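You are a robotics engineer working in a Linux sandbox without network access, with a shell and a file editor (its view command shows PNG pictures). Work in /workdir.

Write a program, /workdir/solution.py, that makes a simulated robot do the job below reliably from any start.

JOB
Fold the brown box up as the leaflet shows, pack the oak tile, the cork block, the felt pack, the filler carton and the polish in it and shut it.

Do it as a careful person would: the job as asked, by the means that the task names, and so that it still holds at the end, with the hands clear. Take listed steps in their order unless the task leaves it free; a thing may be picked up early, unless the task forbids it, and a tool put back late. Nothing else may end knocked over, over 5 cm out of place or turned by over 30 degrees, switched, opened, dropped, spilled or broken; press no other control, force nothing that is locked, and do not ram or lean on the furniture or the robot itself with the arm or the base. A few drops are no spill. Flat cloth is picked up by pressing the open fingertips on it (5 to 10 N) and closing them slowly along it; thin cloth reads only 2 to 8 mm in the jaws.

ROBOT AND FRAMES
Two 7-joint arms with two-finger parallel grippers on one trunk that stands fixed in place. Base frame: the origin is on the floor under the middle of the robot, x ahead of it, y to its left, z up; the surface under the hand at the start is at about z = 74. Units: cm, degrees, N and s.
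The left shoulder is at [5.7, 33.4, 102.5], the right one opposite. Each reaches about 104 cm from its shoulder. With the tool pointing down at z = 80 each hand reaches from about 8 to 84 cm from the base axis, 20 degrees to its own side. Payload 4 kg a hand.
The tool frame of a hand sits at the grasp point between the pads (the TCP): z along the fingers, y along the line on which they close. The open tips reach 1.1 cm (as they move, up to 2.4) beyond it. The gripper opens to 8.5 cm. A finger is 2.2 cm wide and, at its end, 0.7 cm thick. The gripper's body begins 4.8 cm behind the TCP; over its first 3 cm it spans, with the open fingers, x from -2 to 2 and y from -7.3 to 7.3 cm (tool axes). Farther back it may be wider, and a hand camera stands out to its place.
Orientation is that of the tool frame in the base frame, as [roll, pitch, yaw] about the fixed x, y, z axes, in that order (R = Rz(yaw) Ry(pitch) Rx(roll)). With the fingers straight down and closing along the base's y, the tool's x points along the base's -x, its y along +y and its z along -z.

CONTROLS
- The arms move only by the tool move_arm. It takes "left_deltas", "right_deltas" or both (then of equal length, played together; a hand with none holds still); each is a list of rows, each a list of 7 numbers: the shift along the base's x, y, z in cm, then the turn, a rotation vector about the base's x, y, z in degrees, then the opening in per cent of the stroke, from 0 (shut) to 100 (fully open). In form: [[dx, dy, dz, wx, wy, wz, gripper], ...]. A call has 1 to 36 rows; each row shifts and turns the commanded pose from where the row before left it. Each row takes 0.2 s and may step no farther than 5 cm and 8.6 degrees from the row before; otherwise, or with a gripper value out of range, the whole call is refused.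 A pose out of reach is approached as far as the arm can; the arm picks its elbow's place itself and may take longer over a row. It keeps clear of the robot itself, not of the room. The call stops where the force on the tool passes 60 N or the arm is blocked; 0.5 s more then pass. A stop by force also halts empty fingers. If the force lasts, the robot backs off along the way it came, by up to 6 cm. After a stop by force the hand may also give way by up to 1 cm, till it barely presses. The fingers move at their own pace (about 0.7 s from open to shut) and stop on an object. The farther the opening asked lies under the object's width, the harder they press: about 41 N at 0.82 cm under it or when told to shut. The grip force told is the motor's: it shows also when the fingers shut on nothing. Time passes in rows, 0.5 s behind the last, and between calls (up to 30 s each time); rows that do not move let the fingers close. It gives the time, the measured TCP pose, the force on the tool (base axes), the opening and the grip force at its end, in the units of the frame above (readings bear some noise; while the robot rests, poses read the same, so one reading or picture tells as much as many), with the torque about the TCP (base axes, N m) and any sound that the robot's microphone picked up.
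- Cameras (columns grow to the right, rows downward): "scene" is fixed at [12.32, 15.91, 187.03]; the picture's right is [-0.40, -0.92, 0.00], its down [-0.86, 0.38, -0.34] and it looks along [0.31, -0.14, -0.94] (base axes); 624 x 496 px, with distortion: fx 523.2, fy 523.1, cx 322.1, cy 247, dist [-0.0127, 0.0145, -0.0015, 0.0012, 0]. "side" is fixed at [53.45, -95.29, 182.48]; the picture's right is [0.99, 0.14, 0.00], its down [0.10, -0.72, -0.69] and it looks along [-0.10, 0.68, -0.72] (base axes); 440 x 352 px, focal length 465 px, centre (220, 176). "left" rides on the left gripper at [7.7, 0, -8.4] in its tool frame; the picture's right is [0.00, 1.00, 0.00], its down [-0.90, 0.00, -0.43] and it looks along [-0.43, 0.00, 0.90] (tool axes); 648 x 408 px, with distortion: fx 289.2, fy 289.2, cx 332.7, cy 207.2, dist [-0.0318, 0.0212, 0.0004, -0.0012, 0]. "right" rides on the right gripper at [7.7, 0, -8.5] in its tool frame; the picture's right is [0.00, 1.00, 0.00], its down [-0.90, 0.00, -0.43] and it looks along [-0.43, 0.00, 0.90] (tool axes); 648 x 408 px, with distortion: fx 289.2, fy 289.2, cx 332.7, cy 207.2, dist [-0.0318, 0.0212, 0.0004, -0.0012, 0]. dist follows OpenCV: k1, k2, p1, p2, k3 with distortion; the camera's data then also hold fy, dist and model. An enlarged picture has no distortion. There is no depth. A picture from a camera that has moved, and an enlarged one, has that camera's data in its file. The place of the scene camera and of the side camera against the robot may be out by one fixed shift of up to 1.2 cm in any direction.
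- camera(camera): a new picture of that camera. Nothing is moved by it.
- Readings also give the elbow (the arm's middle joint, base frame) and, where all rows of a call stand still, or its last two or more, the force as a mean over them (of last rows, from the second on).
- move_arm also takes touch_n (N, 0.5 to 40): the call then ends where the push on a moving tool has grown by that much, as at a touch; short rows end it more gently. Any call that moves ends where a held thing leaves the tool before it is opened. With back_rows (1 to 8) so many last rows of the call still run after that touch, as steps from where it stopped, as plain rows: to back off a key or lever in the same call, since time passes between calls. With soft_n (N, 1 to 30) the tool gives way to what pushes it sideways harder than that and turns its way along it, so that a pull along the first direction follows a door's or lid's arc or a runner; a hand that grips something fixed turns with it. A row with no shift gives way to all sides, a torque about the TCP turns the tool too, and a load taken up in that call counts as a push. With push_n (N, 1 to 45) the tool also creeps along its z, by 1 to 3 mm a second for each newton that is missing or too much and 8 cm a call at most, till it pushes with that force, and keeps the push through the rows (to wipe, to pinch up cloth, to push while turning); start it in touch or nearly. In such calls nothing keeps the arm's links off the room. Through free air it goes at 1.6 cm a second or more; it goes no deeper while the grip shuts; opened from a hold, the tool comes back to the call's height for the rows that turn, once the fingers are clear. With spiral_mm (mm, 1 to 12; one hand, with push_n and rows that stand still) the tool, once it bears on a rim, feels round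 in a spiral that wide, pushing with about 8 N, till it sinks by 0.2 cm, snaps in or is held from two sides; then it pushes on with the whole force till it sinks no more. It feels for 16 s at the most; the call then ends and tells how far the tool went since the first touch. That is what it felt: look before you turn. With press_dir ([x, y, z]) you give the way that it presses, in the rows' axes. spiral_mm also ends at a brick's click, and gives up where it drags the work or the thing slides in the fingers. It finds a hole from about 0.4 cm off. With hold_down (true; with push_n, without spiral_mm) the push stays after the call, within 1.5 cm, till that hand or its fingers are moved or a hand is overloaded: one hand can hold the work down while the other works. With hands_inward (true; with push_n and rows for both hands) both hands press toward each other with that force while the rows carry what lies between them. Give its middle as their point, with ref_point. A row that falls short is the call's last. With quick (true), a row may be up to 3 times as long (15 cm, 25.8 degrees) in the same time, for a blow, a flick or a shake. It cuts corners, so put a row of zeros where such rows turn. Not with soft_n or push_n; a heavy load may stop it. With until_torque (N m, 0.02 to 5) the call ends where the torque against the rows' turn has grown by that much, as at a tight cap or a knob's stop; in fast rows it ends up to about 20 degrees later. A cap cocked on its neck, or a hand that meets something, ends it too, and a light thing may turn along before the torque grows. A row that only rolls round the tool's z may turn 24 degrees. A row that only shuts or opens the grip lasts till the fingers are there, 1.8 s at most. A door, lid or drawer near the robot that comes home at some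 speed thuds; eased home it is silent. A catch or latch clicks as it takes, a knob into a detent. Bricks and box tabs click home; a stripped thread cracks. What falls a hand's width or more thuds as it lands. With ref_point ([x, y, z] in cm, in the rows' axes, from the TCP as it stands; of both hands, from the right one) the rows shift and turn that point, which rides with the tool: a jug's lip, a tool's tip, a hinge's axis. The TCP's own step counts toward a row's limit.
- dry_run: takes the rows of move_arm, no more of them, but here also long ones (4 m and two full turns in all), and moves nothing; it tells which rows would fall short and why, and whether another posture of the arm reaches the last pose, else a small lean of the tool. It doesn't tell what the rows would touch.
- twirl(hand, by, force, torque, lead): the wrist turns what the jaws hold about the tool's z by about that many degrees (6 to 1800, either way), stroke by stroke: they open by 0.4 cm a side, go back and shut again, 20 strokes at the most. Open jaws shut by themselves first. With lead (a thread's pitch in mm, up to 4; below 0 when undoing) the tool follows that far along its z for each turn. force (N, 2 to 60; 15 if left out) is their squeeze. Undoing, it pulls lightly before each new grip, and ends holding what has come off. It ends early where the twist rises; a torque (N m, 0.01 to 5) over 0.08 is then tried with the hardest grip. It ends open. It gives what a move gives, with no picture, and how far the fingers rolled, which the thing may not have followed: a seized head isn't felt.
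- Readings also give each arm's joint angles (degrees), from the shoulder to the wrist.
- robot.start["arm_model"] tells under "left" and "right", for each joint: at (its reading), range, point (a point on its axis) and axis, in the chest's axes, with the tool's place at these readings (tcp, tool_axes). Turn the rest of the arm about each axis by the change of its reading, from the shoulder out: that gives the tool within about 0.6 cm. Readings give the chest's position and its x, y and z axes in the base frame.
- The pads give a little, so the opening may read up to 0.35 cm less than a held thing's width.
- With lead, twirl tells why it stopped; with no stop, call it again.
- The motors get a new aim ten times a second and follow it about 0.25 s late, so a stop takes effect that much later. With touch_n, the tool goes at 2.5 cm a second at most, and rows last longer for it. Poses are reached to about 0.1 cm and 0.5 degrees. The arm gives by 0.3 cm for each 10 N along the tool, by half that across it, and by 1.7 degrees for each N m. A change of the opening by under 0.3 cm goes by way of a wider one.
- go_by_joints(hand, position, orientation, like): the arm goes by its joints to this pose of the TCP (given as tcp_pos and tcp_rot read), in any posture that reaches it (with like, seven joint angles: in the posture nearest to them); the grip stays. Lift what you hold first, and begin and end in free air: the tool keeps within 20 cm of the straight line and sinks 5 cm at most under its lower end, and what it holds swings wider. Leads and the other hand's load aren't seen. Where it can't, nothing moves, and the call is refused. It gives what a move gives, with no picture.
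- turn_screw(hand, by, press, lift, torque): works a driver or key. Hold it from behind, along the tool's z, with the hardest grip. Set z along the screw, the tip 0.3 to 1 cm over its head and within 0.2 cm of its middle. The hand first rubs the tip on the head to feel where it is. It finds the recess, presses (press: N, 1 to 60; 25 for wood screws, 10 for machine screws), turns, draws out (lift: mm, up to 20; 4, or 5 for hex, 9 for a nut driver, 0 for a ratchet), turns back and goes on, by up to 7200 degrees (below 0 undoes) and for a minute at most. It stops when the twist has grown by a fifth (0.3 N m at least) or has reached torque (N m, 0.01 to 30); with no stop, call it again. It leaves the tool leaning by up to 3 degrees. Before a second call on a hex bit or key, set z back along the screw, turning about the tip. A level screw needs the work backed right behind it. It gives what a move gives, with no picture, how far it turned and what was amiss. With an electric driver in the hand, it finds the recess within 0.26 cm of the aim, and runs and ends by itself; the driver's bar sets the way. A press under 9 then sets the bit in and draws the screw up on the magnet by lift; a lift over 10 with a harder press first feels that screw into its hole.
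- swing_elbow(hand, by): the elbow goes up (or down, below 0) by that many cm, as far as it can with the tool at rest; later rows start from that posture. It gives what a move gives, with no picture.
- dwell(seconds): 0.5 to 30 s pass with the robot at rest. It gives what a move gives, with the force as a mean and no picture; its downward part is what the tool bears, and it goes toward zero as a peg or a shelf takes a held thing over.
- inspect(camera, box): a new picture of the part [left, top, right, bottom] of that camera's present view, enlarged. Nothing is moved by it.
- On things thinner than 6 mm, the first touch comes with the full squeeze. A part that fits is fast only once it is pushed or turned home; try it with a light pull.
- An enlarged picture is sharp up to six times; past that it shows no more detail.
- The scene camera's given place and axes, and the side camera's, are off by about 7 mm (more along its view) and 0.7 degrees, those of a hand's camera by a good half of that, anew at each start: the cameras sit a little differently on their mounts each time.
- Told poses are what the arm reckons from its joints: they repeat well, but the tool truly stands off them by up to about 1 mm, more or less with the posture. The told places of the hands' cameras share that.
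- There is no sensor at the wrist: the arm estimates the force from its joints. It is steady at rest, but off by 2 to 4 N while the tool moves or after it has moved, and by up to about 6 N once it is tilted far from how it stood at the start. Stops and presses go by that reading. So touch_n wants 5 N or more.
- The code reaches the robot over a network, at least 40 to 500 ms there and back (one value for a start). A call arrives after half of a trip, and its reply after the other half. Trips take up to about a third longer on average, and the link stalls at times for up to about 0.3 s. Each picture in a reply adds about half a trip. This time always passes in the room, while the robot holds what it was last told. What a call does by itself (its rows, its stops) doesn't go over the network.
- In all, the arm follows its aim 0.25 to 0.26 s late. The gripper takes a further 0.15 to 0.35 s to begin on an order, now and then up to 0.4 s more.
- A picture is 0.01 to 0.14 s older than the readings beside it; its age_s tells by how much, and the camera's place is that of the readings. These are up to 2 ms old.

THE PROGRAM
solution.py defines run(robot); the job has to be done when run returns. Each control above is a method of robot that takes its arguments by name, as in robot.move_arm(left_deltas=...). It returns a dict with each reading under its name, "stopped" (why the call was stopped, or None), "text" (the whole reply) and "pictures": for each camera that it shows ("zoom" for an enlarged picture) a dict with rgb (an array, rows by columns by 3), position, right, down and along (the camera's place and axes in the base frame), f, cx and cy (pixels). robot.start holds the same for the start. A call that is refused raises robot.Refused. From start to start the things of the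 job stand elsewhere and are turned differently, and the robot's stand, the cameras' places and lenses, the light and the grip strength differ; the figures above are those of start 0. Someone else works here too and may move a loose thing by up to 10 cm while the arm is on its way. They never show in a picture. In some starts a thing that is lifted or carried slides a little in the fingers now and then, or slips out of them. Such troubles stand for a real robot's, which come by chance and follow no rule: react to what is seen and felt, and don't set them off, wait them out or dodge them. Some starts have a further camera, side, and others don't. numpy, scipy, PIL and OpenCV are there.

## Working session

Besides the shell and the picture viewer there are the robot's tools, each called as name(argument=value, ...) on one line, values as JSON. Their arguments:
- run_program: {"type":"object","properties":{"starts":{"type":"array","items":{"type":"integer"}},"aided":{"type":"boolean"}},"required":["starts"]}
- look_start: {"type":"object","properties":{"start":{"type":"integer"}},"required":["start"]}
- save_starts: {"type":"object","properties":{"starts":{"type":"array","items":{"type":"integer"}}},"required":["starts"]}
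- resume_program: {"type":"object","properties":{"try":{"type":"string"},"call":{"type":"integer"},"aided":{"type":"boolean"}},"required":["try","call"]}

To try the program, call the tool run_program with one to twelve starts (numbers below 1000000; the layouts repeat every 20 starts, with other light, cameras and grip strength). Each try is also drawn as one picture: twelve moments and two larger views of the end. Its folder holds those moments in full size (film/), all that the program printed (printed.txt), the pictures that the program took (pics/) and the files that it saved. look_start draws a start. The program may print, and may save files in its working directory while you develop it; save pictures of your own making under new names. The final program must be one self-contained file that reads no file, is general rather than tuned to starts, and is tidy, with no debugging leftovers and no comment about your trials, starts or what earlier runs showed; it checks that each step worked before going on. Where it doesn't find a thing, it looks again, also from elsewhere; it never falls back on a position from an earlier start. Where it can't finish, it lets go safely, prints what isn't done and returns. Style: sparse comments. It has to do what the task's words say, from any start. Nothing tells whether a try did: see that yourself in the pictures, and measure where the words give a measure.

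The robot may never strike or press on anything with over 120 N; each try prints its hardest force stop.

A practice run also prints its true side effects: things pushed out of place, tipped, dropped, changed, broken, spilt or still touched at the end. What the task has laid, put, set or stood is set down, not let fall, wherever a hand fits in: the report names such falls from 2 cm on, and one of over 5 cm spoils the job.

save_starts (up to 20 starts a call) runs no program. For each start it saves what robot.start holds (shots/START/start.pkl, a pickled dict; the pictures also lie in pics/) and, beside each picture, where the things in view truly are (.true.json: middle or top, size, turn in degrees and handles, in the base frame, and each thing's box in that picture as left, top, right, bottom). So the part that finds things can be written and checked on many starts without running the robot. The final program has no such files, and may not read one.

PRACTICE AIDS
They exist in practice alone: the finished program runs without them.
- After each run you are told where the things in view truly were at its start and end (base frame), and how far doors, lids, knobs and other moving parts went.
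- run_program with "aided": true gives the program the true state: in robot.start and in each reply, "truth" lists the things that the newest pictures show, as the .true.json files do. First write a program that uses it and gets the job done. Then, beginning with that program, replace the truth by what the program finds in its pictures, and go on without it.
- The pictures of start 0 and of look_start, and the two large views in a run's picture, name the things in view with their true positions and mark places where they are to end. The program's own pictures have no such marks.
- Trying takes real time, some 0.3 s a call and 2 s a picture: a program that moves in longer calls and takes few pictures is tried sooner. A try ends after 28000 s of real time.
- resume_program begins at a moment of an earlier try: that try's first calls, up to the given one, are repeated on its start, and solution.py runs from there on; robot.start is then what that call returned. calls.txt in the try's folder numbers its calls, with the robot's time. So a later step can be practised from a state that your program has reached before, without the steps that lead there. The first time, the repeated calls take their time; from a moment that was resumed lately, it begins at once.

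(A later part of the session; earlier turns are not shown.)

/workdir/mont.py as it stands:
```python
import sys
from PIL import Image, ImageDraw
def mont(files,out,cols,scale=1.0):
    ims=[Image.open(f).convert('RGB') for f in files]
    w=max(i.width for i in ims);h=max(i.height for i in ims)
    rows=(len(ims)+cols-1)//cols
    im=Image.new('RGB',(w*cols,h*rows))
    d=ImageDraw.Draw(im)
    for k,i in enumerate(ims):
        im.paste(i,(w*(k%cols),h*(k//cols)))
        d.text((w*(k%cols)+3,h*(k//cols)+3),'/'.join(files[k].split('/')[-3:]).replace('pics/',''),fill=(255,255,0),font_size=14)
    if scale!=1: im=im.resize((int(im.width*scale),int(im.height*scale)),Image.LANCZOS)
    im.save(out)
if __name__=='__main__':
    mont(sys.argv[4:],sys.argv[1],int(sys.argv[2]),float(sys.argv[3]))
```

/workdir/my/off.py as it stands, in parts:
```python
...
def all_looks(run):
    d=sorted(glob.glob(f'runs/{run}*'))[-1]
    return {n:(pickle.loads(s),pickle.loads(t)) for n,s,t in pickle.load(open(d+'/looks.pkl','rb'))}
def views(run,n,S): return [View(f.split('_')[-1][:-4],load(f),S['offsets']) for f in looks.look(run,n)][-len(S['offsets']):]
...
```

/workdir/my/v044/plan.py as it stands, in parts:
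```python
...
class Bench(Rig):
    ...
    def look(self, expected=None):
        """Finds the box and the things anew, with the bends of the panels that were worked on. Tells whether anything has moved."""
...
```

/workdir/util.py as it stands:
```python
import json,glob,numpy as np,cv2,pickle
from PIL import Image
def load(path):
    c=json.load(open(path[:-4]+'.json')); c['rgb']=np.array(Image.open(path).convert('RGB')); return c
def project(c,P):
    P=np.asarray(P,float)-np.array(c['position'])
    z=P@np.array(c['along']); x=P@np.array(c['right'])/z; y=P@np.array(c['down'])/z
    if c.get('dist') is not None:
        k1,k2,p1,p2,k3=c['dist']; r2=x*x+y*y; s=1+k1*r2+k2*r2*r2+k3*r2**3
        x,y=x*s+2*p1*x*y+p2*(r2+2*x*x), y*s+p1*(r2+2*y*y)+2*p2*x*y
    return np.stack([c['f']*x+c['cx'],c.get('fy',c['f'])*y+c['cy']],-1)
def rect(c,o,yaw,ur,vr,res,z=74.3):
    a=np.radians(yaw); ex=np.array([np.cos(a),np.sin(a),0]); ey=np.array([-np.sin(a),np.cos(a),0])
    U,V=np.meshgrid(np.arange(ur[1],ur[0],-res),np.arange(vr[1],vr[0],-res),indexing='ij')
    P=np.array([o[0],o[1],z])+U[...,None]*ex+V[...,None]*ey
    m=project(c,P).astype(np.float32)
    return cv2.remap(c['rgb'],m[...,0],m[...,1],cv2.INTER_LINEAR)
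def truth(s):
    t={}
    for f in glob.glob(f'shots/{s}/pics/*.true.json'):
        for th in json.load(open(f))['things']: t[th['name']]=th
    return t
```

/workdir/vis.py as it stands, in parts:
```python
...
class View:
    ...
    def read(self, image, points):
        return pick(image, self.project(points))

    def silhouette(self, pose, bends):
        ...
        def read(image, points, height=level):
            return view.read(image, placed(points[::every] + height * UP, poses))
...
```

```bash
cd /workdir && sed -n 1,230p job.py
```

```text
def posed(points, A, opening=0):
    return [(np.array(point, float), A, opening) for point in points]


def holds(hand, u, v):
    """Ways for a shut hand to press the card on the table."""
    leans = grid([-24, -16, -8, 0, 8], OUTWARD[hand] * np.array([0, 8, 16, 24, 30]))
    return [Option(0.015 * lean @ lean, posed([(u, v, CRUISE), (u, v, CARD)], attitude(cam, lean)))
            for cam in (0, 90, 180, 270) for lean in leans]


def on_lid(u, *links, face=CARD / 2):
    """A place on the outer face of the back wall or of the lid; each link is a bend and a length."""
    point, total = np.array([u, WALL_V, CARD / 2]), 0.0
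    for bend, length in links:
        total += bend
        ray = cos(total) * V + sin(total) * UP
        point = point + length * ray
    return point + face * np.cross(ray, U)


class Job(Bench):
    def press_point(self, holder, push):
        spot, A, _ = holder.poses[1]
        give = self.give(holder.hand) @ push
        return spot - sole(A) * UP + give / max(1, np.linalg.norm(give) / MOST_GIVE), A

    def hold_down(self, holder, push, first=None, second=None):
        """Puts the holding hand down in two moves, which the other hand may share."""
        spot, A = self.press_point(holder, np.zeros(3))
        self.move({holder.hand: [(spot + 0.8 * UP, A)], **(first or {})})
        self.move({holder.hand: [self.press_point(holder, -2 * UP), self.press_point(holder, push)], **(second or {})}, step=0.8)

    def slide(self, holder, shift):
        """Draws what is under the holding hand along the table."""
        self.hold_down(holder, -10 * UP)
        self.move({holder.hand: [self.aimed(holder.hand) + shift]}, step=0.8)
        self.rise()
        self.look()

    def make_room(self, plan, out):
        """Takes the hands to an edge of the card, sliding the card away from whatever lies too close to that edge."""
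        work, holder = self.take_places(plan)
        if work.room < 0.1:
            self.slide(holder, -2.5 * out)
            work, holder = self.take_places(plan)
        return work, holder

    def press_on(self, hand, goal, way, most):
        """Makes up for the arm's give until the tips are level with the goal along that way."""
        for _ in range(4):
            short = (goal - self.tip(hand)) @ way
            if short < 0.07 or -self.force(hand) @ way > most:
                break
            self.move({hand: [self.aimed(hand) + min(1.2 * short, 0.6) * way]})

    def check_bends(self, expected, slack):
        self.rise()
        self.look(expected)
        for name, bend in expected.items():
            if self.bends[name] < bend - slack:
                raise Trouble(f'the {name} is bent by only {self.bends[name]:.0f} degrees')

    def lift_edge(self, work, holder, hinge, out, width, angle, push, heave):
        """Presses the finger tips against a flat panel's edge and takes it up by friction."""
        hand, A = work.hand, work.poses[0][1]
        lead = at_height(leading_point(A, -out), sole(A))
        edge = hinge + width * out - lead
        C = self.give(hand)
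        grounded = edge - (0.15 + 4 * C[2, 2]) * UP
        self.hold_down(holder, 0.45 * push * out - 40 * UP, {hand: [(edge + 0.7 * out + 0.8 * UP, A)]}, {hand: [grounded + 0.7 * out]})
        if self.tip(hand)[2] < edge[2] - 0.22:
            # The finger is beyond the table's edge.
            grounded = edge + 0.08 * UP
        self.move({hand: [grounded + 0.7 * out, grounded - 0.5 * out, grounded - 0.1 * out - C @ (push * out)]}, step=0.7, rest=1)
        arc = []
        for a in np.degrees(np.append(np.arange(-0.15, 1, 0.2), np.arange(1.1, np.radians(angle) * width + 0.25, 0.5)) / width):
            ray, normal = cos(a) * out + sin(a) * UP, cos(a) * UP - sin(a) * out
            arc.append(hinge + (width - 0.1) * ray - lead + C @ (heave * np.clip(a / 6, 0, 1) * normal - push * ray))
        self.move({hand: arc}, rest=1)

    def fold_panel(self, name, width, places, hold_spot, angle, seconds):
        """Lifts a flat panel at one of the places along it, and bends it so far that it stays up when it has sprung back."""
        _, out, crease, _ = PANELS[name]
        along = np.abs(np.cross(UP, out))
        options = []
        for place, flip, inward, aside in grid(places, [0, 180], range(0, 21, 4), range(-21, 22, 7)):
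            hinge = crease * out + place * along
            points = [hinge + reach * out + z * UP for reach, z in ((width + 1.8, 7), (width + 1.8, 0), (1, 3.5), (-2, 1))]
            options.append(Option(0.3 * abs(place - np.mean(places)) + 0.6 * inward + 0.03 * inward ** 2 + 0.02 * aside ** 2,
                                  posed(points, attitude(bearing(out) + flip, aside * along - inward * out)), hinge))
        work, holder = self.make_room(lambda: self.plan(
            dict.fromkeys(HANDS, options), lambda hand, hinge: holds(hand, *hold_spot(hinge @ along + 2 * OUTWARD[hand]))), out)
        hand, hinge, A = work.hand, work.detail, work.poses[0][1]
        if self.bends[name] < 20:
            self.lift_edge(work, holder, hinge, out, width, 48, 18, 5)
        else:
            self.hold_down(holder, 7 * out - 40 * UP)
        C = self.give(hand)
        shank = -unit((A[:, 2] @ out) * out + A[2, 2] * UP)

        def carrying(bend, push=0.0, heave=0.0):
            """The tips' place while the panel lies on the side of the fingers."""
            ray, normal = cos(bend) * out + sin(bend) * UP, cos(bend) * UP - sin(bend) * out
            edge = hinge + CARD / 2 * (UP - normal) + width * ray
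            return edge - 1.1 * (shank if shank @ normal > 0 else ray) - leading_point(A, -out) + C @ (heave * normal - push * ray)
        low = at_height(carrying(16) + 0.5 * out, 0.2 - sole(A))
        way = [(self.tip(hand), A), carrying(45) + 0.9 * out + UP, low + 1.5 * UP + 0.3 * out, low]
        way += [carrying(a, np.interp(a, [45, 90], [6, 0]), np.interp(a, [20, 35, 130], [1, 5, 7])) for a in np.linspace(21, angle, 10)]
        self.move({hand: way}, step=1.8)
        until = self.last['time_s'] + seconds
        self.press_on(hand, carrying(angle), cos(angle) * UP - sin(angle) * out, 32)
        self.wait_until(until)
        self.move({hand: [carrying(a) for a in np.linspace(angle, 0.5 * angle, 5)[1:]] + [carrying(0.5 * angle) + out]})

    def fold_side(self, side):
        name = SIDES[side] + ' side'
        self.fold_panel(name, WALL, (-7, -3.5, 0, 3.5, 7), lambda v: (-5 * side, np.clip(v, -8, 8)), 154, 7)
        self.check_bends({name: 90}, 15)
        self.bends.update({f'{SIDES[side]} {end} ear': -40 for end in ('front', 'back')})

    def fold_wing(self, side):
        name = SIDES[side] + ' wing'
        self.fold_panel(name, WING, (22.5, 27, 31.5), lambda v: (-4.5 * side, np.clip(v, 19, 31)), 156, 7)
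        self.check_bends({name: 94}, 14)

    def fold_flap(self):
        self.fold_panel('flap', FLAP, (-6, -3, 0, 3, 6), lambda u: (0.5 * u, 18), 100, 0)
        self.check_bends({'flap': 51}, 20)

    def fold_ear(self, side, end):
        """Sweeps an ear round its crease, into the box."""
        def sweep(A):
            start = np.array([side * (15.8 + 4 * max(0, side * A[0, 2])), end * 12.4, 2.3])
            way = [at_height(start, 6), start]
            for a in np.linspace(-8, 162, 11):
                ray, normal = cos(a) * end * V - sin(a) * side * U, -sin(a) * end * V - cos(a) * side * U
                # The rising finger keeps the ear's lower edge out of the slots in the floor.
                hinge = np.array([side * (SIDE_U + CARD), end * EAR_V, np.interp(a, [5, 60, 115, 160], [1.8, 2.2, 3.7, 2.7])])
                stout = max((PAD @ A.T @ normal).max(), 1.4 * abs(A[:, 1] @ normal)) + abs(A[:, 2] @ normal)
                way.append(hinge + 4.3 * ray - (stout + CARD / 2) * normal + A[:, 2])
            return posed(way + [way[-1] + 3.2 * ray], A)
        options = [Option(0.01 * (inward ** 2 + aside ** 2) + 2 * excess(inward, 0.5 * aside), sweep(attitude(cam, [-side * inward, end * aside])))
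                   for cam, inward, aside in grid(range(0, 360, 90), range(0, 29, 4), [8, 16, 24, 32])]
        works = {hand: [option._replace(cost=option.cost + 20 * (OUTWARD[hand] != end)) for option in options] for hand in HANDS}
        work, holder = self.take_places(lambda: self.plan(
            works, lambda hand, _: holds(hand, -6 * side, 3 * end) if OUTWARD[hand] == end else holds(hand, 0, -6 * end)))
        self.hold_down(holder, -28 * UP, {work.hand: work.poses[:2]})
        if self.move({work.hand: work.poses[2:-1]}, rest=14, touch_n=16):
            raise Trouble('the ear has caught on something')
        self.move({work.hand: work.poses[-1:]})
        self.check_bends({f'{SIDES[side]} {"back" if end > 0 else "front"} ear': 90}, 28)

    def raise_front(self):
        """Raises the front wall and bends the inner wall over the ears."""
        options = [Option(0.6 * abs(u) + 0.02 * aside ** 2,
                          posed([(u, -23, CRUISE), (u, -22.9, 0), (u, -12, 9), (u, -8, 5)], attitude(cam, [aside, 0])), u)
                   for u, cam, aside in grid([0, -2.5, 2.5, -5.65, 5.65, -8.6, 8.6], [90, 270], [-15, -8, 0, 8])]
        work, holder = self.make_room(lambda: self.plan({'right': options}, lambda hand, u: holds(hand, 0.55 * u, 6)), -V)
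        hand, u, A = work.hand, work.detail, work.poses[0][1]
        hinge, width = np.array([u + leading_point(A, V)[0], -WALL_V, 0]), INNER_EDGE - WALL_V + CARD * (4 < abs(u) < 7.3)
        if self.bends['front wall'] < 15:
            self.lift_edge(work, holder, hinge, -V, width, 33, 11, 2.5)
            self.wait_until(self.last['time_s'] + 2.5)
        else:
            self.hold_down(holder, -5 * V - 40 * UP)

        def pushing(wall, curl, reach=4.2):
            """The tips' place at that reach from the wall's top crease. The shorter it is, the surer that crease takes the bend."""
            top = hinge + CARD / 2 * UP + WALL * (sin(wall) * UP - cos(wall) * V)
            ray = sin(wall + curl) * UP - cos(wall + curl) * V
            touch = top + (5.3 * ray - 1.2 * UP if wall + curl < 90 else reach * ray) - CARD / 2 * np.cross(ray, U)
            return touch - leading_point(A, V if wall + curl <= 180 else -V)
        low = np.array([u, -WALL_V - width - 1.7, 0.05 - sole(A)])
        self.move({hand: [(self.tip(hand), A), self.tip(hand) - 1.5 * V + UP, low + 4 * UP, low + 0.5 * UP, low]})
        stages = (8, 22), (20, 36), (35, 40), (52, 42), (68, 44, 3.6), (80, 52, 3), (85, 70, 3), (86, 92, 5.3), (88, 107, 3.5)
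        self.move({hand: [low + V] + [pushing(*stage) for stage in stages]}, step=0.9, rest=15)
        self.rise([hand], 12)
        self.check_bends({'front wall': 51, 'wall top': 60}, 26)

    def lock_front(self):
        """Rolls the front wall with one finger on either side of it, pinches the roll flat and presses the tabs home."""
        def inner_pad(A, v, z, opening, tilt=0):
            spin = turn(tilt * U)
            return np.array([0, v, z - sole(A)]) - spin @ [0, opening / 2, shortening(opening)], spin @ A, opening
        stages = [(v, z, 5.8) for v, z in ((-16, 12), (-16, 7.8), (-12.7, 7.8), (-9.9, 7.9), (-8.2, 6.8), (-7.2, 5.2), (-7.2, 3))]
        if self.failed:
            # A wall that is curled already has to be raised by the outer finger.
            stages = [(v, z, 8.5, 40) for v, z in ((-14.5, 12.5), (-14.5, 6.8), (-12.5, 6.3), (-9.5, 6.3), (-8.3, 6.6))]
            stages += [(-7.6, 7.2, 7.5, 40), (-7, 7.2, 6, 40), (-6.9, 5.6, 5, 28), (-7, 3.9, 4.4, 10)]
        stages += [(-7.4, 2, 4), (-8.2, 1, 2.8)]
        options = [Option(0.02 * aside ** 2, [inner_pad(attitude(cam, [aside, 0]), *stage) for stage in stages])
                   for cam, aside in grid([0, 180], [-15, -8, 0])]
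        work, holder = self.take_places(lambda: self.plan({'right': options}, lambda hand, _: holds(hand, 0, 6)))
        hand, A = work.hand, work.poses[-1][1]
        pad = partial(inner_pad, A)
        self.hold_down(holder, -5 * V - 40 * UP, {hand: work.poses[:2]})
        for pose in work.poses[2:]:
            self.persist({hand: [pose]}, step=1.0)
        for pull in (0.0, 0.5, 1.0, 1.5):
            self.persist({hand: [pad(-10.3 - pull, 1.1 + 0.5 * pull, 0)]}, rest=3)
            if self.reading(hand, 'width') < 1.25:
                break
        self.persist({hand: [pad(-8.8, 1, 3)]}, rest=3)
        self.persist({hand: [pad(-8.8, 7, 3)]})
        top = np.array([0, -10.2, WALL + CARD - sole(A)])
        self.move({hand: [(top + 1.5 * UP, A, 0)]}, rest=2)
        for push in (25, 35, 45):
            self.move({hand: [top, top - self.give(hand) @ (push * UP)]}, step=0.8, rest=8)
            if self.clicks >= 2:
                break
        self.bends.update(LOCKED)
        self.check_bends({'front wall': 90}, 10)
        if not self.clicks:
            raise Trouble('the tabs have not clicked')
        self.bends.update(LOCKED)
        self.fast.update(LOCKED)

    def raise_back(self):
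        """Pinches the flap and draws the lid up taut, so that the back wall's crease takes the bend."""
        def pinching(u, A, angle, opening=0):
            lid = min(0.35 * angle, 13.0)
            A = turn(0.19 * angle * U) @ A
            return on_lid(u, (angle - lid, WALL), (lid, LID), face=0) - 1.4 * A[:, 2], A, opening
        options = []
        for u, cam, aside in grid([0, -5], [0, 180], range(-30, 1, 6)):
            A = attitude(cam, [aside, 0])
            poses = [pinching(u, A, *stage) for stage in ((0, 7), (60, 0), (105, 0))]
```

```bash
cd /workdir && sed -n 231,440p job.py; cat dev.py; cat mk.py; cat rep.py
```

```text
            options.append(Option(0.01 * aside ** 2 + 0.1 * abs(u), posed([at_height(poses[0][0], 7)], A, 7) + poses, u))
        work, holder = self.take_places(lambda: self.plan({'left': options}, lambda hand, u: holds(hand, 0.5 * u, 0)))
        hand, pose = work.hand, partial(pinching, work.detail, work.poses[0][1])
        self.hold_down(holder, -32 * UP, {hand: [pose(0, 7)]})
        self.move({hand: [pose(0, opening) for opening in (5.1, 3.4, 1.7, 0)]}, rest=4)
        if not self.grips(hand):
            raise Trouble('the flap is not between the fingers')
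        C = self.give(hand)
        way = [(p + C @ (4 * unit((p - WALL_V * V) * [0, 1, 1])), A) for p, A, _ in map(pose, np.linspace(0, 105, 11))]
        self.move({hand: way}, step=2.0, rest=25)
        self.move({hand: [pose(angle) for angle in (92, 80, 68)]})
        p, A, _ = pose(66)
        self.move({hand: [(p, A, 6)] * 4 + [p - 5 * A[:, 2]]})
        self.bends.update({'flap': 34, 'lid': -2})
        self.check_bends({'back wall': 30}, 15)

    def grasps(self, hand, name, shift=0.0):
        """Ways to take a thing across its width and to set it into its place, leaning about the line between the pads."""
        pose, size, level = self.things[name]
        centre, yaw = at_height(self.to_box(pose), level) + shift, pose[2] - self.pose[2]
        *slot, slot_yaw = SLOTS[name]
        width, options = size[1], []
        for cam, lean, flip, room in grid(yaw + np.arange(0, 360, 30 if name == ROUND else 90 if size[0] == width else 180),
                                          range(-36, 37, 9), [0, 180], [2.2, 1.2]):
            A, B = (attitude(way, lean * heading(way)) for way in (cam, slot_yaw + flip))
            above = (0.3 - sole(A)) * UP
            take, put = (point + above + shortening(width) * T[:, 2] for point, T in ((centre, A), (np.append(slot, CARD), B)))
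            poses = posed([take + 6 * UP, take], A, width + room) + posed([put + 7 * UP, put], B, width + 0.7)
            options.append(Option(0.03 * lean ** 2 + 12 * (2.2 - room) + excess(0, OUTWARD[hand] * centre[1]), poses, len(options)))
        return options

    def free_up(self, name):
        """Slides a thing that cannot be taken where it lies to where it can."""
        pose, size, level = self.things[name]
        obstacles = self.obstacles(but=name)
        tree, top = cKDTree(obstacles), placed(top_rim(name, size) + level * UP, pose)

        def cost(shift):
            way = [top + s * self.axes @ shift for s in (0.5, 1)]
            ground = max(view.read(view.likeness['table'] + view.likeness['card'] + view.likeness[name], way[1] - size[2] * UP).mean()
                         for view in self.views)
            return (np.linalg.norm(shift) + 200 * excess(1, tree.query(way)[0].min()) + 300 * excess(0.8, ground)
                    + min(self.rank(hand, self.grasps(hand, name, shift), obstacles)[0].cost for hand in HANDS))
        shift = min((length * heading(way) for length, way in grid([3, 6, 11], range(0, 360, 45))), key=cost)
        spot = at_height(self.to_box(pose), level + size[2])
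        options = [Option(0.01 * lean @ lean, posed([spot + 4 * UP, spot, spot + shift], attitude(cam, lean)))
                   for cam in range(0, 360, 90) for lean in grid(range(-36, 13, 12), range(-24, 25, 12))]
        choices = self.plan(dict.fromkeys(HANDS, options), lambda hand, _: self.lookouts(hand), obstacles)
        self.go_to(choices)
        if not self.look():
            self.slide(choices[0], shift)

    def pick_up(self, name):
        def plan():
            grasps = {hand: self.grasps(hand, name) for hand in HANDS}
            return self.plan(grasps, lambda hand, _: self.lookouts(hand), self.obstacles(but=name))
        if name not in self.things:
            self.seek(name)
        work = plan()[0]
        if work.cost > 75 or work.room < 0.1:
            self.free_up(name)
        work, helper = self.take_places(plan)
        work = work._replace(poses=self.grasps(work.hand, name)[work.detail].poses)
        hand, (over, take, _, _), width = work.hand, work.poses, self.things.pop(name).size[1]
        if name not in self.in_sight:
            raise Trouble('it is no longer there')
        self.move({hand: [over, take[0] + 2.5 * UP]}, step=2.0)
        self.move({hand: [take]}, step=0.5, touch_n=10)
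        if self.tip(hand)[2] > take[0][2] + 0.7:
            raise Trouble('the fingers have met something on their way down')
        self.move({hand: [(self.aimed(hand), None, width - 0.7)]}, rest=3)
        if not self.grips(hand) or self.reading(hand, 'width') > width + 0.6:
            self.move({hand: [(self.aimed(hand), None, take[2])]}, rest=3)
            raise Trouble('it is not squarely between the fingers')
        return work, helper

    def slid(self, name, work):
        """How far the held thing lies off the middle of the pads, as seen over its place."""
        put, A, _ = work.poses[3]
        view = next(view for view in self.views if view.camera == work.hand)
        middle = at_height(SLOTS[name], CARD) + self.tip(work.hand) - put
        pose = at_height(self.to_base(middle), self.pose[2] + SLOTS[name][2])
        pose, score = locate_thing(view, name, SIZES[name], pose, 0, middle[2])
        along = unit(at_height(A[:, 0], 0))
        return (score > 0.5) * ((self.to_box(pose) - middle) @ along) * along

    def put_in(self, name, work, helper):
        hand, (_, _, above, (put, A, opening)) = work.hand, work.poses
        self.reach({hand: Goal(*above[:2], self.opening[hand], work.swivel), helper.hand: Goal(*helper.poses[0], helper.swivel)})
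        self.look()
        put = put - self.slid(name, work)
        self.move({hand: [at_height(put, above[0][2]), (put + 3 * UP, A)]}, step=2.0)
        if not self.grips(hand):
            raise Slip('it has slipped from the fingers')
        self.move({hand: [put - 0.3 * UP]}, step=0.4, touch_n=7)
        self.move({hand: [(self.tip(hand), None, opening)]}, rest=3)
        self.move({hand: [self.aimed(hand) - 3 * A[:, 2]]})
        self.rise([hand], 12)
        self.things[name] = Thing(at_height(self.to_base(put), self.pose[2] + SLOTS[name][2]), SIZES[name], CARD)

    def in_place(self, name):
        return name in self.things and np.abs(self.to_box(self.things[name].pose) - SLOTS[name])[:2].max() < 1.2

    def pack(self, name):
        self.put_in(name, *self.pick_up(name))
        self.look()
        if name not in self.in_sight:
            self.seek(name)
        if not self.in_place(name):
            raise Trouble('it is not in its place')

    def check_packing(self):
        for name in SIZES:
            if not self.in_place(name):
                self.pack(name)
        self.things.clear()

    def shut_lid(self):
        """Swings the lid over, pushes its flap in behind the front wall and presses the lid home."""
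        low = np.clip(self.bends['back wall'] + 0.8 * self.bends['lid'] - 15, 8, 30)

        def sweep(u, A):
            way = [on_lid(u, (wall, WALL), (0, LID)) + 2.8 * A[:, 2] for wall in np.linspace(low, 48, 4)]
            stages = (54, 6, 17.5), (72, 4, 16), (84, 6, 9), (92, 12, 7.5), (92, 25, 6.2), (92, 40, 5.2), (93, 55, 5.2)
            way += [on_lid(u, (wall, WALL), (lid, s)) for wall, lid, s in stages]
            return np.maximum(np.array([way[0] + 4 * V] + way) - leading_point(A, -V), [-np.inf, -np.inf, 1.5])

        def tucks(hand, u):
            return [Option(0.02 * aside ** 2, posed([(u / 2, -10.9, CRUISE), (u / 2, -10.9, WALL - 0.53)], attitude(270, [aside, -33]))
                           + posed([(u / 2, -17.5, 4.5)], attitude(270, [aside, 0]))) for aside in (0, -6, -12)]
        options = []
        for u, aside in grid([0, -3, -6], range(-24, 1, 6)):
            A = attitude(90, [aside, 35])
            options.append(Option(0.03 * aside ** 2 + abs(u), posed([*sweep(u, A), (u, -3, 6)], A), u))
        work, helper = self.take_places(lambda: self.plan({'left': options}, tucks))
        u, A, (before, B, _) = work.detail, work.poses[0][1], helper.poses[2]

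        def pressing(lid, s, push):
            return on_lid(u, (92, WALL), (lid, s)) - leading_point(A, V) - self.give('left') @ (push * UP)
        self.hold_down(helper, -20 * UP)
        self.move({'left': work.poses[:-1]}, step=2.0)
        p = self.tip('right')
        self.move({'right': [p, p + UP, before + 2.5 * UP, (before, B)]})
        self.move({'left': [pressing(lid, 3, 6) for lid in (62, 72)]}, step=0.5)
        C, D = self.give('left'), self.give('right')
        backstop, top = self.aimed('left'), np.array([before[0], -10.2, WALL + CARD - sole(B)])
        self.move({'right': [before + 1.5 * V]})
        idle = self.force('right')
        stages = (2, -3.3, -0.7), (4, -2.3, 0.6), (7, 0, 0.6)
        self.move({'left': [backstop - C @ (push * V) for push, _, _ in stages],
                   'right': [top + [0, v, z] + D @ (push * V) for push, v, z in stages]}, step=0.4, rest=2)
        if (idle - self.force('right')) @ V < 3:
            raise Trouble('the finger has missed the flap')
        self.move({'right': [top + D @ (4 * V - 22 * UP)]}, step=0.6)
        p = self.tip('left')
        self.move({'left': [p, p + 2 * UP, pressing(56, 14, 0)]})
        for lid in (68, 72, 76, 80, 82):
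            self.move({'left': [pressing(lid, 14, 6)]}, step=0.8)
        p = self.tip('right')
        self.move({'right': [p, p + 0.5 * UP - 0.6 * V, p + UP - 3 * V]}, step=1.0)
        self.move({'left': [pressing(87.5, 14.3, 4)]}, step=0.8, rest=30)
        self.bends.update({'back wall': 90, 'lid': 90, 'flap': 90})
        self.rise(height=16)
        self.go_to_lookouts(-90)
        self.check_bends({'lid': 90}, 8)

    def steps(self):
        return {'fold the near side up': partial(self.fold_side, -1),
                'fold the far side up': partial(self.fold_side, 1),
                'fold the far front ear in': partial(self.fold_ear, 1, -1),
                'fold the near front ear in': partial(self.fold_ear, -1, -1),
                'fold the far back ear in': partial(self.fold_ear, 1, 1),
                'fold the near back ear in': partial(self.fold_ear, -1, 1),
                'raise the front wall': self.raise_front,
                'lock the front wall': self.lock_front,
                'fold the near wing up': partial(self.fold_wing, -1),
                'fold the far wing up': partial(self.fold_wing, 1),
                'fold the flap up': self.fold_flap,
                'raise the back wall': self.raise_back,
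                **{'pack the ' + name: partial(self.pack, name) for name in SIZES},
                'check the packing': self.check_packing,
                'shut the lid': self.shut_lid}

    def attempt(self, title, step):
        self.failed = []
        for tries in range(5):
            try:
                if tries:
                    self.look()
                step()
                return True
            except Trouble as trouble:
                print(f'Could not {title}: {trouble}')
                self.failed += self.chosen
                self.let_go()
        return False


def run(robot):
    job = Job(robot)
    steps = {'find the box': job.survey, **job.steps()}
    for title, step in list(steps.items()):
        if not job.attempt(title, step):
            print('Not done: ' + ', '.join(steps))
            return
        del steps[title]
    print('The box is folded, packed and shut.')


# ---- development harness ----
import pickle, base64, traceback, time, sys
def fmt(x):
    if isinstance(x, np.ndarray) and x.shape == (3, 3):
        w = rotvec_between(UP, -x[:, 2]); return f"A({bearing((turn(-w) @ x)[:, 0]):.0f};{w[1]:.0f},{-w[0]:.0f})"
    if isinstance(x, np.ndarray): return str(np.round(x, 1).tolist()).replace(' ', '').replace('.0,', ',').replace('.0]', ']')
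    if isinstance(x, (tuple, list)): return '(' + ' '.join(map(fmt, x)) + ')'
    if isinstance(x, float): return f'{x:.1f}'
    return str(x)
def panel(n):
    n = n[10:].replace('left', 'near').replace('right', 'far').replace('lid wing', 'wing').replace('lid flap', 'flap').replace('side wall', 'side')
    return n
def abbr(n): return {'far wing': 'Fw', 'near wing': 'Nw', 'flap': 'flap', 'lid': 'lid'}.get(n) or ''.join(w[0] for w in n.replace('near', 'N').replace('far', 'F').split())
LINES = []
def log(s, loud=False):
    LINES.append(s)
    if loud or LOUD: print(s)
LOUD = False
class Spy:
    def __init__(self, robot):
        self.robot, self.start, self.Refused = robot, robot.start, robot.Refused
        self.n = CALL0; self.truth = {x['name']: x for x in robot.start.get('truth', [])}; self.g = None; self.shown = {}
    def __getattr__(self, name):
        f = getattr(self.robot, name)
        def call(**kw):
            self.n += 1
            r = f(**kw)
            self.truth.update({x['name']: x for x in r.get('truth', [])})
            for k, v in r.items():
                if 'out of reach' in k: log(f'SHORT #{self.n} {k[:5]} {v} {r[k.split()[0].split("_")[0] + "_joint angles"]}', True)
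                if k == 'heard': log(f'SOUND #{self.n} {v}')
            if r.get('stopped'): log(f'STOP #{self.n} ' + r['stopped'][:150])
            return r
        return call
def true_pose(g):
    b = g.robot.truth['brown box']; return np.array(b['centre'][:2] + [b['yaw']])
def true_thing(g, n):
    b = g.robot.truth[n]; return np.array(b['centre'][:2] + [b['yaw'] + 90 * (n == 'oak tile')])
def say(g, tag, hands):
    s = f" #{g.robot.n} t{g.last['time_s']:.0f} {tag} "
    for h in hands:
        s += f"{h[0]}:{fmt(g.tip(h))} F{fmt(np.round(g.force(h)))} " + (f"w{g.last[h + '_width']:.2f}/{g.last[h + '_gripper_force']:.0f} " if g.last[h + '_width'] > .1 else '')
    for n, x in g.robot.truth.items():
        if n == 'brown box':
            v = np.append(g.to_box(x['centre'])[:2], [x['yaw'] - g.pose[2], x['tilt']])
            if np.abs(v - g.robot.shown.get(n, 9)).max() > .15: s += f"box{fmt(v)} "; g.robot.shown[n] = v
        if 'now' in x and n.startswith('brown') and abs(x['now'] - g.robot.shown.get(n, 0)) > 1.5:
            s += f"{abbr(panel(n))}={x['now']:.0f} "; g.robot.shown[n] = x['now']
    log(s)
def patch(cls, name):
    def deco(f):
        old = getattr(cls, name); setattr(cls, name, lambda self, *a, **k: f(self, partial(old, self), *a, **k))
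    return deco
SLOW = []
@patch(Rig, 'move')
def _(g, old, ways, step=3.0, rest=0, **o):
    tag = sys._getframe(2).f_code.co_name; n = max(map(len, ways.values()))
    try:
        if (tag, n) not in SLOW: return old(ways, step, rest, **o)
        for i in range(n):
            old({h: [w[min(i, len(w) - 1)]] for h, w in ways.items()}, step, rest if i == n - 1 else 0, **o); say(g, f' s{i}', ways)
    finally: say(g, tag, ways)
@patch(Rig, 'set_elbow')
def _(g, old, hand, swivel):
    if abs(g.swivel(hand) - swivel) > 12: log(f' elbow {hand} {g.swivel(hand):.0f}->{swivel} q{fmt(g.reading(hand, "joint angles").round())}')
    old(hand, swivel)
@patch(Bench, 'plan')
def _(g, old, *a):
    r = old(*a)
    log(' plan ' + ' + '.join(f'{c.hand[0]} c{c.cost:.0f} {fmt(c.poses[0][0])}{fmt(c.poses[0][1])} sw{c.swivel}' for c in r) + f' gap{gap(r[0].spheres, r[1].spheres):.1f}')
    return r
def seen(g, tag):
    T = g.robot.truth; s = f' {tag} #{g.robot.n} '
    if 'brown box' in T:
        s += 'err' + fmt(g.pose - true_pose(g)); now = {panel(n): x['now'] for n, x in T.items() if 'now' in x}
        s += ''.join(f' {abbr(n)}={b:.0f}/{now[n]:.0f}' for n, b in g.bends.items() if n in now and abs(b - now[n]) > 3)
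        for n, t in g.things.items():
            if n in T:
                e = t.pose - true_thing(g, n); e[2] = wrap(e[2], 90 if n == 'felt pack' else 180) * (n != ROUND)
                if np.abs(e / [.45, .45, 4]).max() > 1: s += f' {n[:3]}{fmt(e)}'
    else: s += fmt(g.pose) + ''.join(f' {abbr(n)}={b:.0f}' for n, b in g.bends.items() if b) + ''.join(f' {n[:3]}{fmt(g.to_box(t.pose)[:2])}' for n, t in g.things.items())
    log(s + ''.join(f' no-{n[:3]}' for n in g.things if n not in g.in_sight))
@patch(Bench, 'look')
def _(g, old, *a, **k):
    r = old(*a, **k); seen(g, 'MOVED' if r else 'look'); return r
SAVED = {}
LOOKS = []
@patch(Bench, 'take_views')
def _(g, old):
    old(); LOOKS.append((g.robot.n, state(g), pickle.dumps(g.robot.truth)))
@patch(Job, 'slid')
def _(g, old, name, work):
    r = old(name, work); t = g.robot.truth.get(name)
    log(f' slid {fmt(r)}' + (f" true {fmt(g.to_box(t['centre']) - at_height(SLOTS[name], CARD + SIZES[name][2] / 2) - g.tip(work.hand) + work.poses[3][0])} tilt {t['tilt']}" if t else ''))
    return r
def state(g): return pickle.dumps({k: ({n: tuple(t) for n, t in v.items()} if k == 'things' else v) for k, v in g.__dict__.items() if k not in ('robot', 'last', 'arm', 'views', 'chosen', 'failed')})
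def run(robot):
    spy = Spy(robot); g = Job(spy)
    if STATE:
        g.__dict__.update(pickle.loads(base64.b64decode(STATE))); g.things = {n: Thing(*t) for n, t in g.things.items()}
    steps = list({'find the box': g.survey, **g.steps()}.items())
    try:
        for k, (title, step) in list(enumerate(steps))[FIRST:LAST + 1]:
            SAVED[k] = (spy.n, state(g)); log(f'== {k} {title} #{spy.n} t{g.last.get("time_s", 0):.0f}')
            if not g.attempt(title, step): log('FAILED ' + title, True); break
            if k == 0: seen(g, 'survey'); log(' offsets ' + ' '.join(c + fmt(o) for c, o in g.offsets.items()))
        else:
            SAVED[k + 1] = (spy.n, state(g)); log(f'DONE #{spy.n} t{g.last["time_s"]:.0f} cpu{time.process_time():.0f}', True)
    except Exception as e:
        log(traceback.format_exc()); log(f'CRASH {e!r} line {traceback.extract_tb(e.__traceback__)[-1].lineno}', True)
    finally:
        pickle.dump(SAVED, open('saved.pkl', 'wb')); pickle.dump(LOOKS, open('looks.pkl', 'wb')); open('log.txt', 'w').write('\n'.join(LINES) + '\n')
@patch(Bench, 'let_go')
def _(g, old):
    log(f'TROUBLE #{g.robot.n} {sys.exc_info()[1]}'); old()
# usage: mk.py final | mk.py LAST [run-prefix FIRST]   (extra.py is appended if present)
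import sys,glob,pickle,base64,os
src=''.join(open(f).read() for f in ('geo.py','vis.py','rig.py','plan.py','job.py'))
if sys.argv[1]!='final':
    state,n,first='',0,0
    if len(sys.argv)>2:
        run=sorted(glob.glob(f'runs/{sys.argv[2]}*'))[-1]; first=int(sys.argv[3])
        n,s=pickle.load(open(glob.glob(run+'/**/saved.pkl',recursive=True)[0],'rb'))[first]
        state=base64.b64encode(s).decode(); print('resume',run,n)
    src+=f'\nSTATE={state!r}\nCALL0={n}\nFIRST={first}\nLAST={sys.argv[1]}\n'+open('dev.py').read()+(open('extra.py').read() if os.path.exists('extra.py') else '')
compile(src,'solution.py','exec'); open('solution.py','w').write(src)
def rep(path,*pairs):
    s=open(path).read()
    for a,b in zip(pairs[::2],pairs[1::2]):
        assert s.count(a)==1,(s.count(a),a)
        s=s.replace(a,b)
    open(path,'w').write(s)
```

```bash
cd /workdir && cat my/t12.py; cat my/off.py; cat fall.sh; ls runs | tail -30; nproc
```

```text
exec(open('my/off.py').read())
import re
names={1:('near side',90,15),2:('far side',90,15),3:('far front ear',90,28),4:('near front ear',90,28),5:('far back ear',90,28),6:('near back ear',90,28),9:('near wing',94,14),10:('far wing',94,14),11:('flap',51,20),12:('back wall',30,15),19:('lid',90,8)}
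res={}
for d in sorted(glob.glob('runs/04[145]_*')):
    run=d[5:]; L=all_looks(run); k=0; prev=''; todo=[]
    for l in open(d+'/log.txt'):
        if l.startswith('=='): k=int(l.split()[1]); work=False
        if re.search(r' (fold_panel|fold_ear|raise_back|shut_lid) ',l): work=True
        if l.startswith('TROUBLE'): work=False
        if l.split()[0] in('look','MOVED') and k in names and work: todo.append((k,int(l.split()[1][1:]))); work=False
    for k,n in todo:
        name,exp,slack=names[k]; S,T=L[n]; V_=views(run,n,S); pose=S['pose']; bends=S['bends']
        middle = placed(folded(CORNERS, {**bends,name:exp})[list(PANELS).index(name)], pose).mean(0)
        B=np.arange(-60.0 * name.endswith(' ear'), 115, 6); A=np.zeros((2,len(B)))
        for v in V_:
            w=(np.linalg.norm(middle - v.position) / v.focal[0]) ** 2 * (1 if v.camera in HANDS else 0.4)
            ims=[v.card-v.table, v.card-np.maximum(v.table,0.6*(v.camera in HANDS)*(1-v.card)*(v.tint[...,2]>-1))]
            for j,b in enumerate(B):
                s=v.silhouette(pose,{**bends,name:b}); A[:,j]+=[w*float(np.vdot(s,np.float32(i))) for i in ims]
        A-=np.minimum(.3*abs(B-exp),3); ok=B>=exp-slack; true=tbends(T).get(name,exp)
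        res.setdefault((name,true>=exp-slack),[]).append(np.r_[A[:,ok].max(1)-A[:,~ok].max(1),B[A.argmax(1)]-true])
for (name,good),m in res.items():
    m=np.array(m); print(name,good,len(m),'margin',(m[:,:2].min(0) if good else m[:,:2].max(0)).round(),'err',m[:,2:].min(0).round(),m[:,2:].max(0).round())
import sys,glob; sys.path.insert(0,'.')
exec(open('geo.py').read()+open('vis.py').read())
from util import load,pickle
import looks
def panel(n): return n[10:].replace('left', 'near').replace('right', 'far').replace('lid wing', 'wing').replace('lid flap', 'flap').replace('side wall', 'side')
def all_looks(run):
    d=sorted(glob.glob(f'runs/{run}*'))[-1]
    return {n:(pickle.loads(s),pickle.loads(t)) for n,s,t in pickle.load(open(d+'/looks.pkl','rb'))}
def views(run,n,S): return [View(f.split('_')[-1][:-4],load(f),S['offsets']) for f in looks.look(run,n)][-len(S['offsets']):]
def tbends(T): return {panel(n):x['now'] for n,x in T.items() if 'now' in x}
def tpose(T): b=T['brown box']; return np.array(b['centre'][:2]+[b['yaw']])
def stepcalls(run):
    d=sorted(glob.glob(f'runs/{run}*'))[-1]
    return {int(l.split()[1]):int(l.split('#')[1].split()[0]) for l in open(d+'/log.txt') if l.startswith('==')}
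# [RETRY=1] fall.sh [cost limit]: stand-in on all 20 layouts, two at a time
rm -f my/fk/*.txt; python3 mk.py 99
seq 0 19 | xargs -P2 -n10 sh -c 'd=$(mktemp -d -p /workdir/my); ln -s /workdir/shots /workdir/my $d; cd $d; python3 /workdir/fake.py "$@" 2>&1; rm $d/*; rmdir $d' _ | grep "DONE\|Error" | sed 's/DONE.*/DONE/' | sort | uniq -c
python3 fks.py ${1:-70} | cut -c1-100 | head -${2:-40}
036_start16
037_start16
038_start16
039_start24
039_start25
039_start28
039_start30
039_start33
039_start34
039_start35
039_start36
040_start23
041_start24
041_start25
041_start30
041_start33
041_start34
041_start35
042_start24
043_start24
044_start0
044_start1
044_start2
044_start3
044_start5
044_start7
044_start8
044_start9
045_start35
045_start7
2
```

```bash
cd /workdir && grep -n "TROUBLE" -B6 -A12 runs/045_start35/log.txt | cut -c1-170; cat looks.py
```

```text
55- #72 t137 hold_down l:[-0.1,6.1,1.2] F[-0,1,-0] r:[-15.9,-12.4,2.3] F[-1,-0,0] box[0,-0.1,0.1,0] 
56- #73 t138 hold_down l:[-0.1,6.1,0.3] F[-0,2,28] 
57- #74 t149 fold_ear r:[-7.8,-6.5,1.8] F[-0,-0,0] Ns=88 Nfe=165 
58- #75 t150 fold_ear r:[-6.8,-3.4,1.7] F[-3,0,1] Nfe=153 
59- #76 t151 rise l:[-0.2,6.1,9.1] F[0,1,-1] r:[-6.9,-3.4,9] F[-2,-0,-2] box[-0.3,-0.1,-0.9,0] Ns=86 Nfe=93 
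60- look #80 err[0,0.1,0.4] Nfe=-61/93
61:TROUBLE #80 the near front ear is bent by only -61 degrees
62- #81 t155 let_go l:[-0,6.8,12] F[-1,1,-0] box[0,-0.1,-0.4,0] 
63- #82 t156 let_go r:[-6.7,-4.3,11.8] F[-2,0,-0] 
64- look #86 err[0,0.1,0.4] Nfe=-61/93
65- plan r c7 [-15.8,-12.4,6]A(0;-0,-8) sw32 + l c15 [0,6,9]A(90;-0,8) sw32 gap3.7
66- #87 t171 travel l:[-0.2,5.9,9.1] F[1,1,0] r:[-15.9,-12.4,6.1] F[-1,-1,-0] 
67- elbow left -5->32.0 q[22,48,9,69,-17,64,-83]
68- look #93 err[0,0.1,0.5] Nfe=-61/93 fel[0.2,-0.3,-4.7]
69- #94 t178 hold_down l:[-0,6,1.3] F[-2,1,0] r:[-15.9,-12.4,2.4] F[-0,1,1] 
70- #95 t180 hold_down l:[-0,6,0.4] F[-2,0,29] 
71- #96 t190 fold_ear r:[-7.8,-6.6,1.8] F[-1,-1,0] Nfe=164 
72- #97 t191 fold_ear r:[-6.9,-3.5,1.8] F[-2,-0,-1] Nfe=110 
73- #98 t193 rise l:[-0.1,6,9.1] F[0,0,-2] r:[-6.9,-3.6,9.1] F[-2,-0,-2] Nfe=97 
# looks.py run cols scale call[:cams]...  -> my/m.png with the pictures of the look that ended at that call
import sys,glob,os
from mont import mont
def pics(run):
    run=sorted(glob.glob(f'runs/{run}*'))[-1]
    fs=sorted((f for f in glob.glob(run+'/pics/*.png') if not os.path.basename(f).startswith('000')),key=lambda f:int(os.path.basename(f).split('_')[0]))
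    ns=[int(l.split()[0]) for l in open(run+'/calls.txt') if l.split()[-1] in('camera','inspect')]
    return dict(zip(ns[-len(fs):],fs))
def look(run,n):
    p=pics(run); out=[]
    while n in p and len(out)<4: out.insert(0,p[n]); n-=1
    return out
if __name__=='__main__':
    fs=[]
    for a in sys.argv[4:]:
        n,_,c=a.partition(':'); fs+=[f for f in look(sys.argv[1],int(n)) if not c or any(f.endswith(x+'.png') for x in c.split(','))]
    mont(fs,'my/m.png',int(sys.argv[2]),float(sys.argv[3]))
```

```bash
cd /workdir && cat > my/t13.py <<'E'
exec(open('my/off.py').read())
run,n='045_start35',80
S,T=all_looks(run)[n]; V_=views(run,n,S); ims=[]
for v,f in zip(V_,looks.look(run,n)[-len(V_):]):
    im=cv2.imread(f); 
    im2=im.copy(); im2[v.card>0]=(0,0,200); im2[v.table>0]=(200,0,0); im=cv2.addWeighted(im,.7,im2,.3,0)
    for b,c in((-61,(0,255,255)),(90,(0,255,0))):
        s=v.silhouette(S['pose'],{**S['bends'],'near front ear':b}).astype(np.uint8)
        cv2.drawContours(im,cv2.findContours(s,cv2.RETR_LIST,cv2.CHAIN_APPROX_NONE)[0],-1,c,1)
    ims.append(cv2.resize(im,(560,380)))
while len(ims)<4: ims.append(0*ims[0])
cv2.imwrite('my/m.png',np.vstack([np.hstack(ims[:2]),np.hstack(ims[2:])]))
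E
python3 my/t13.py
```

```text
(no output)
```

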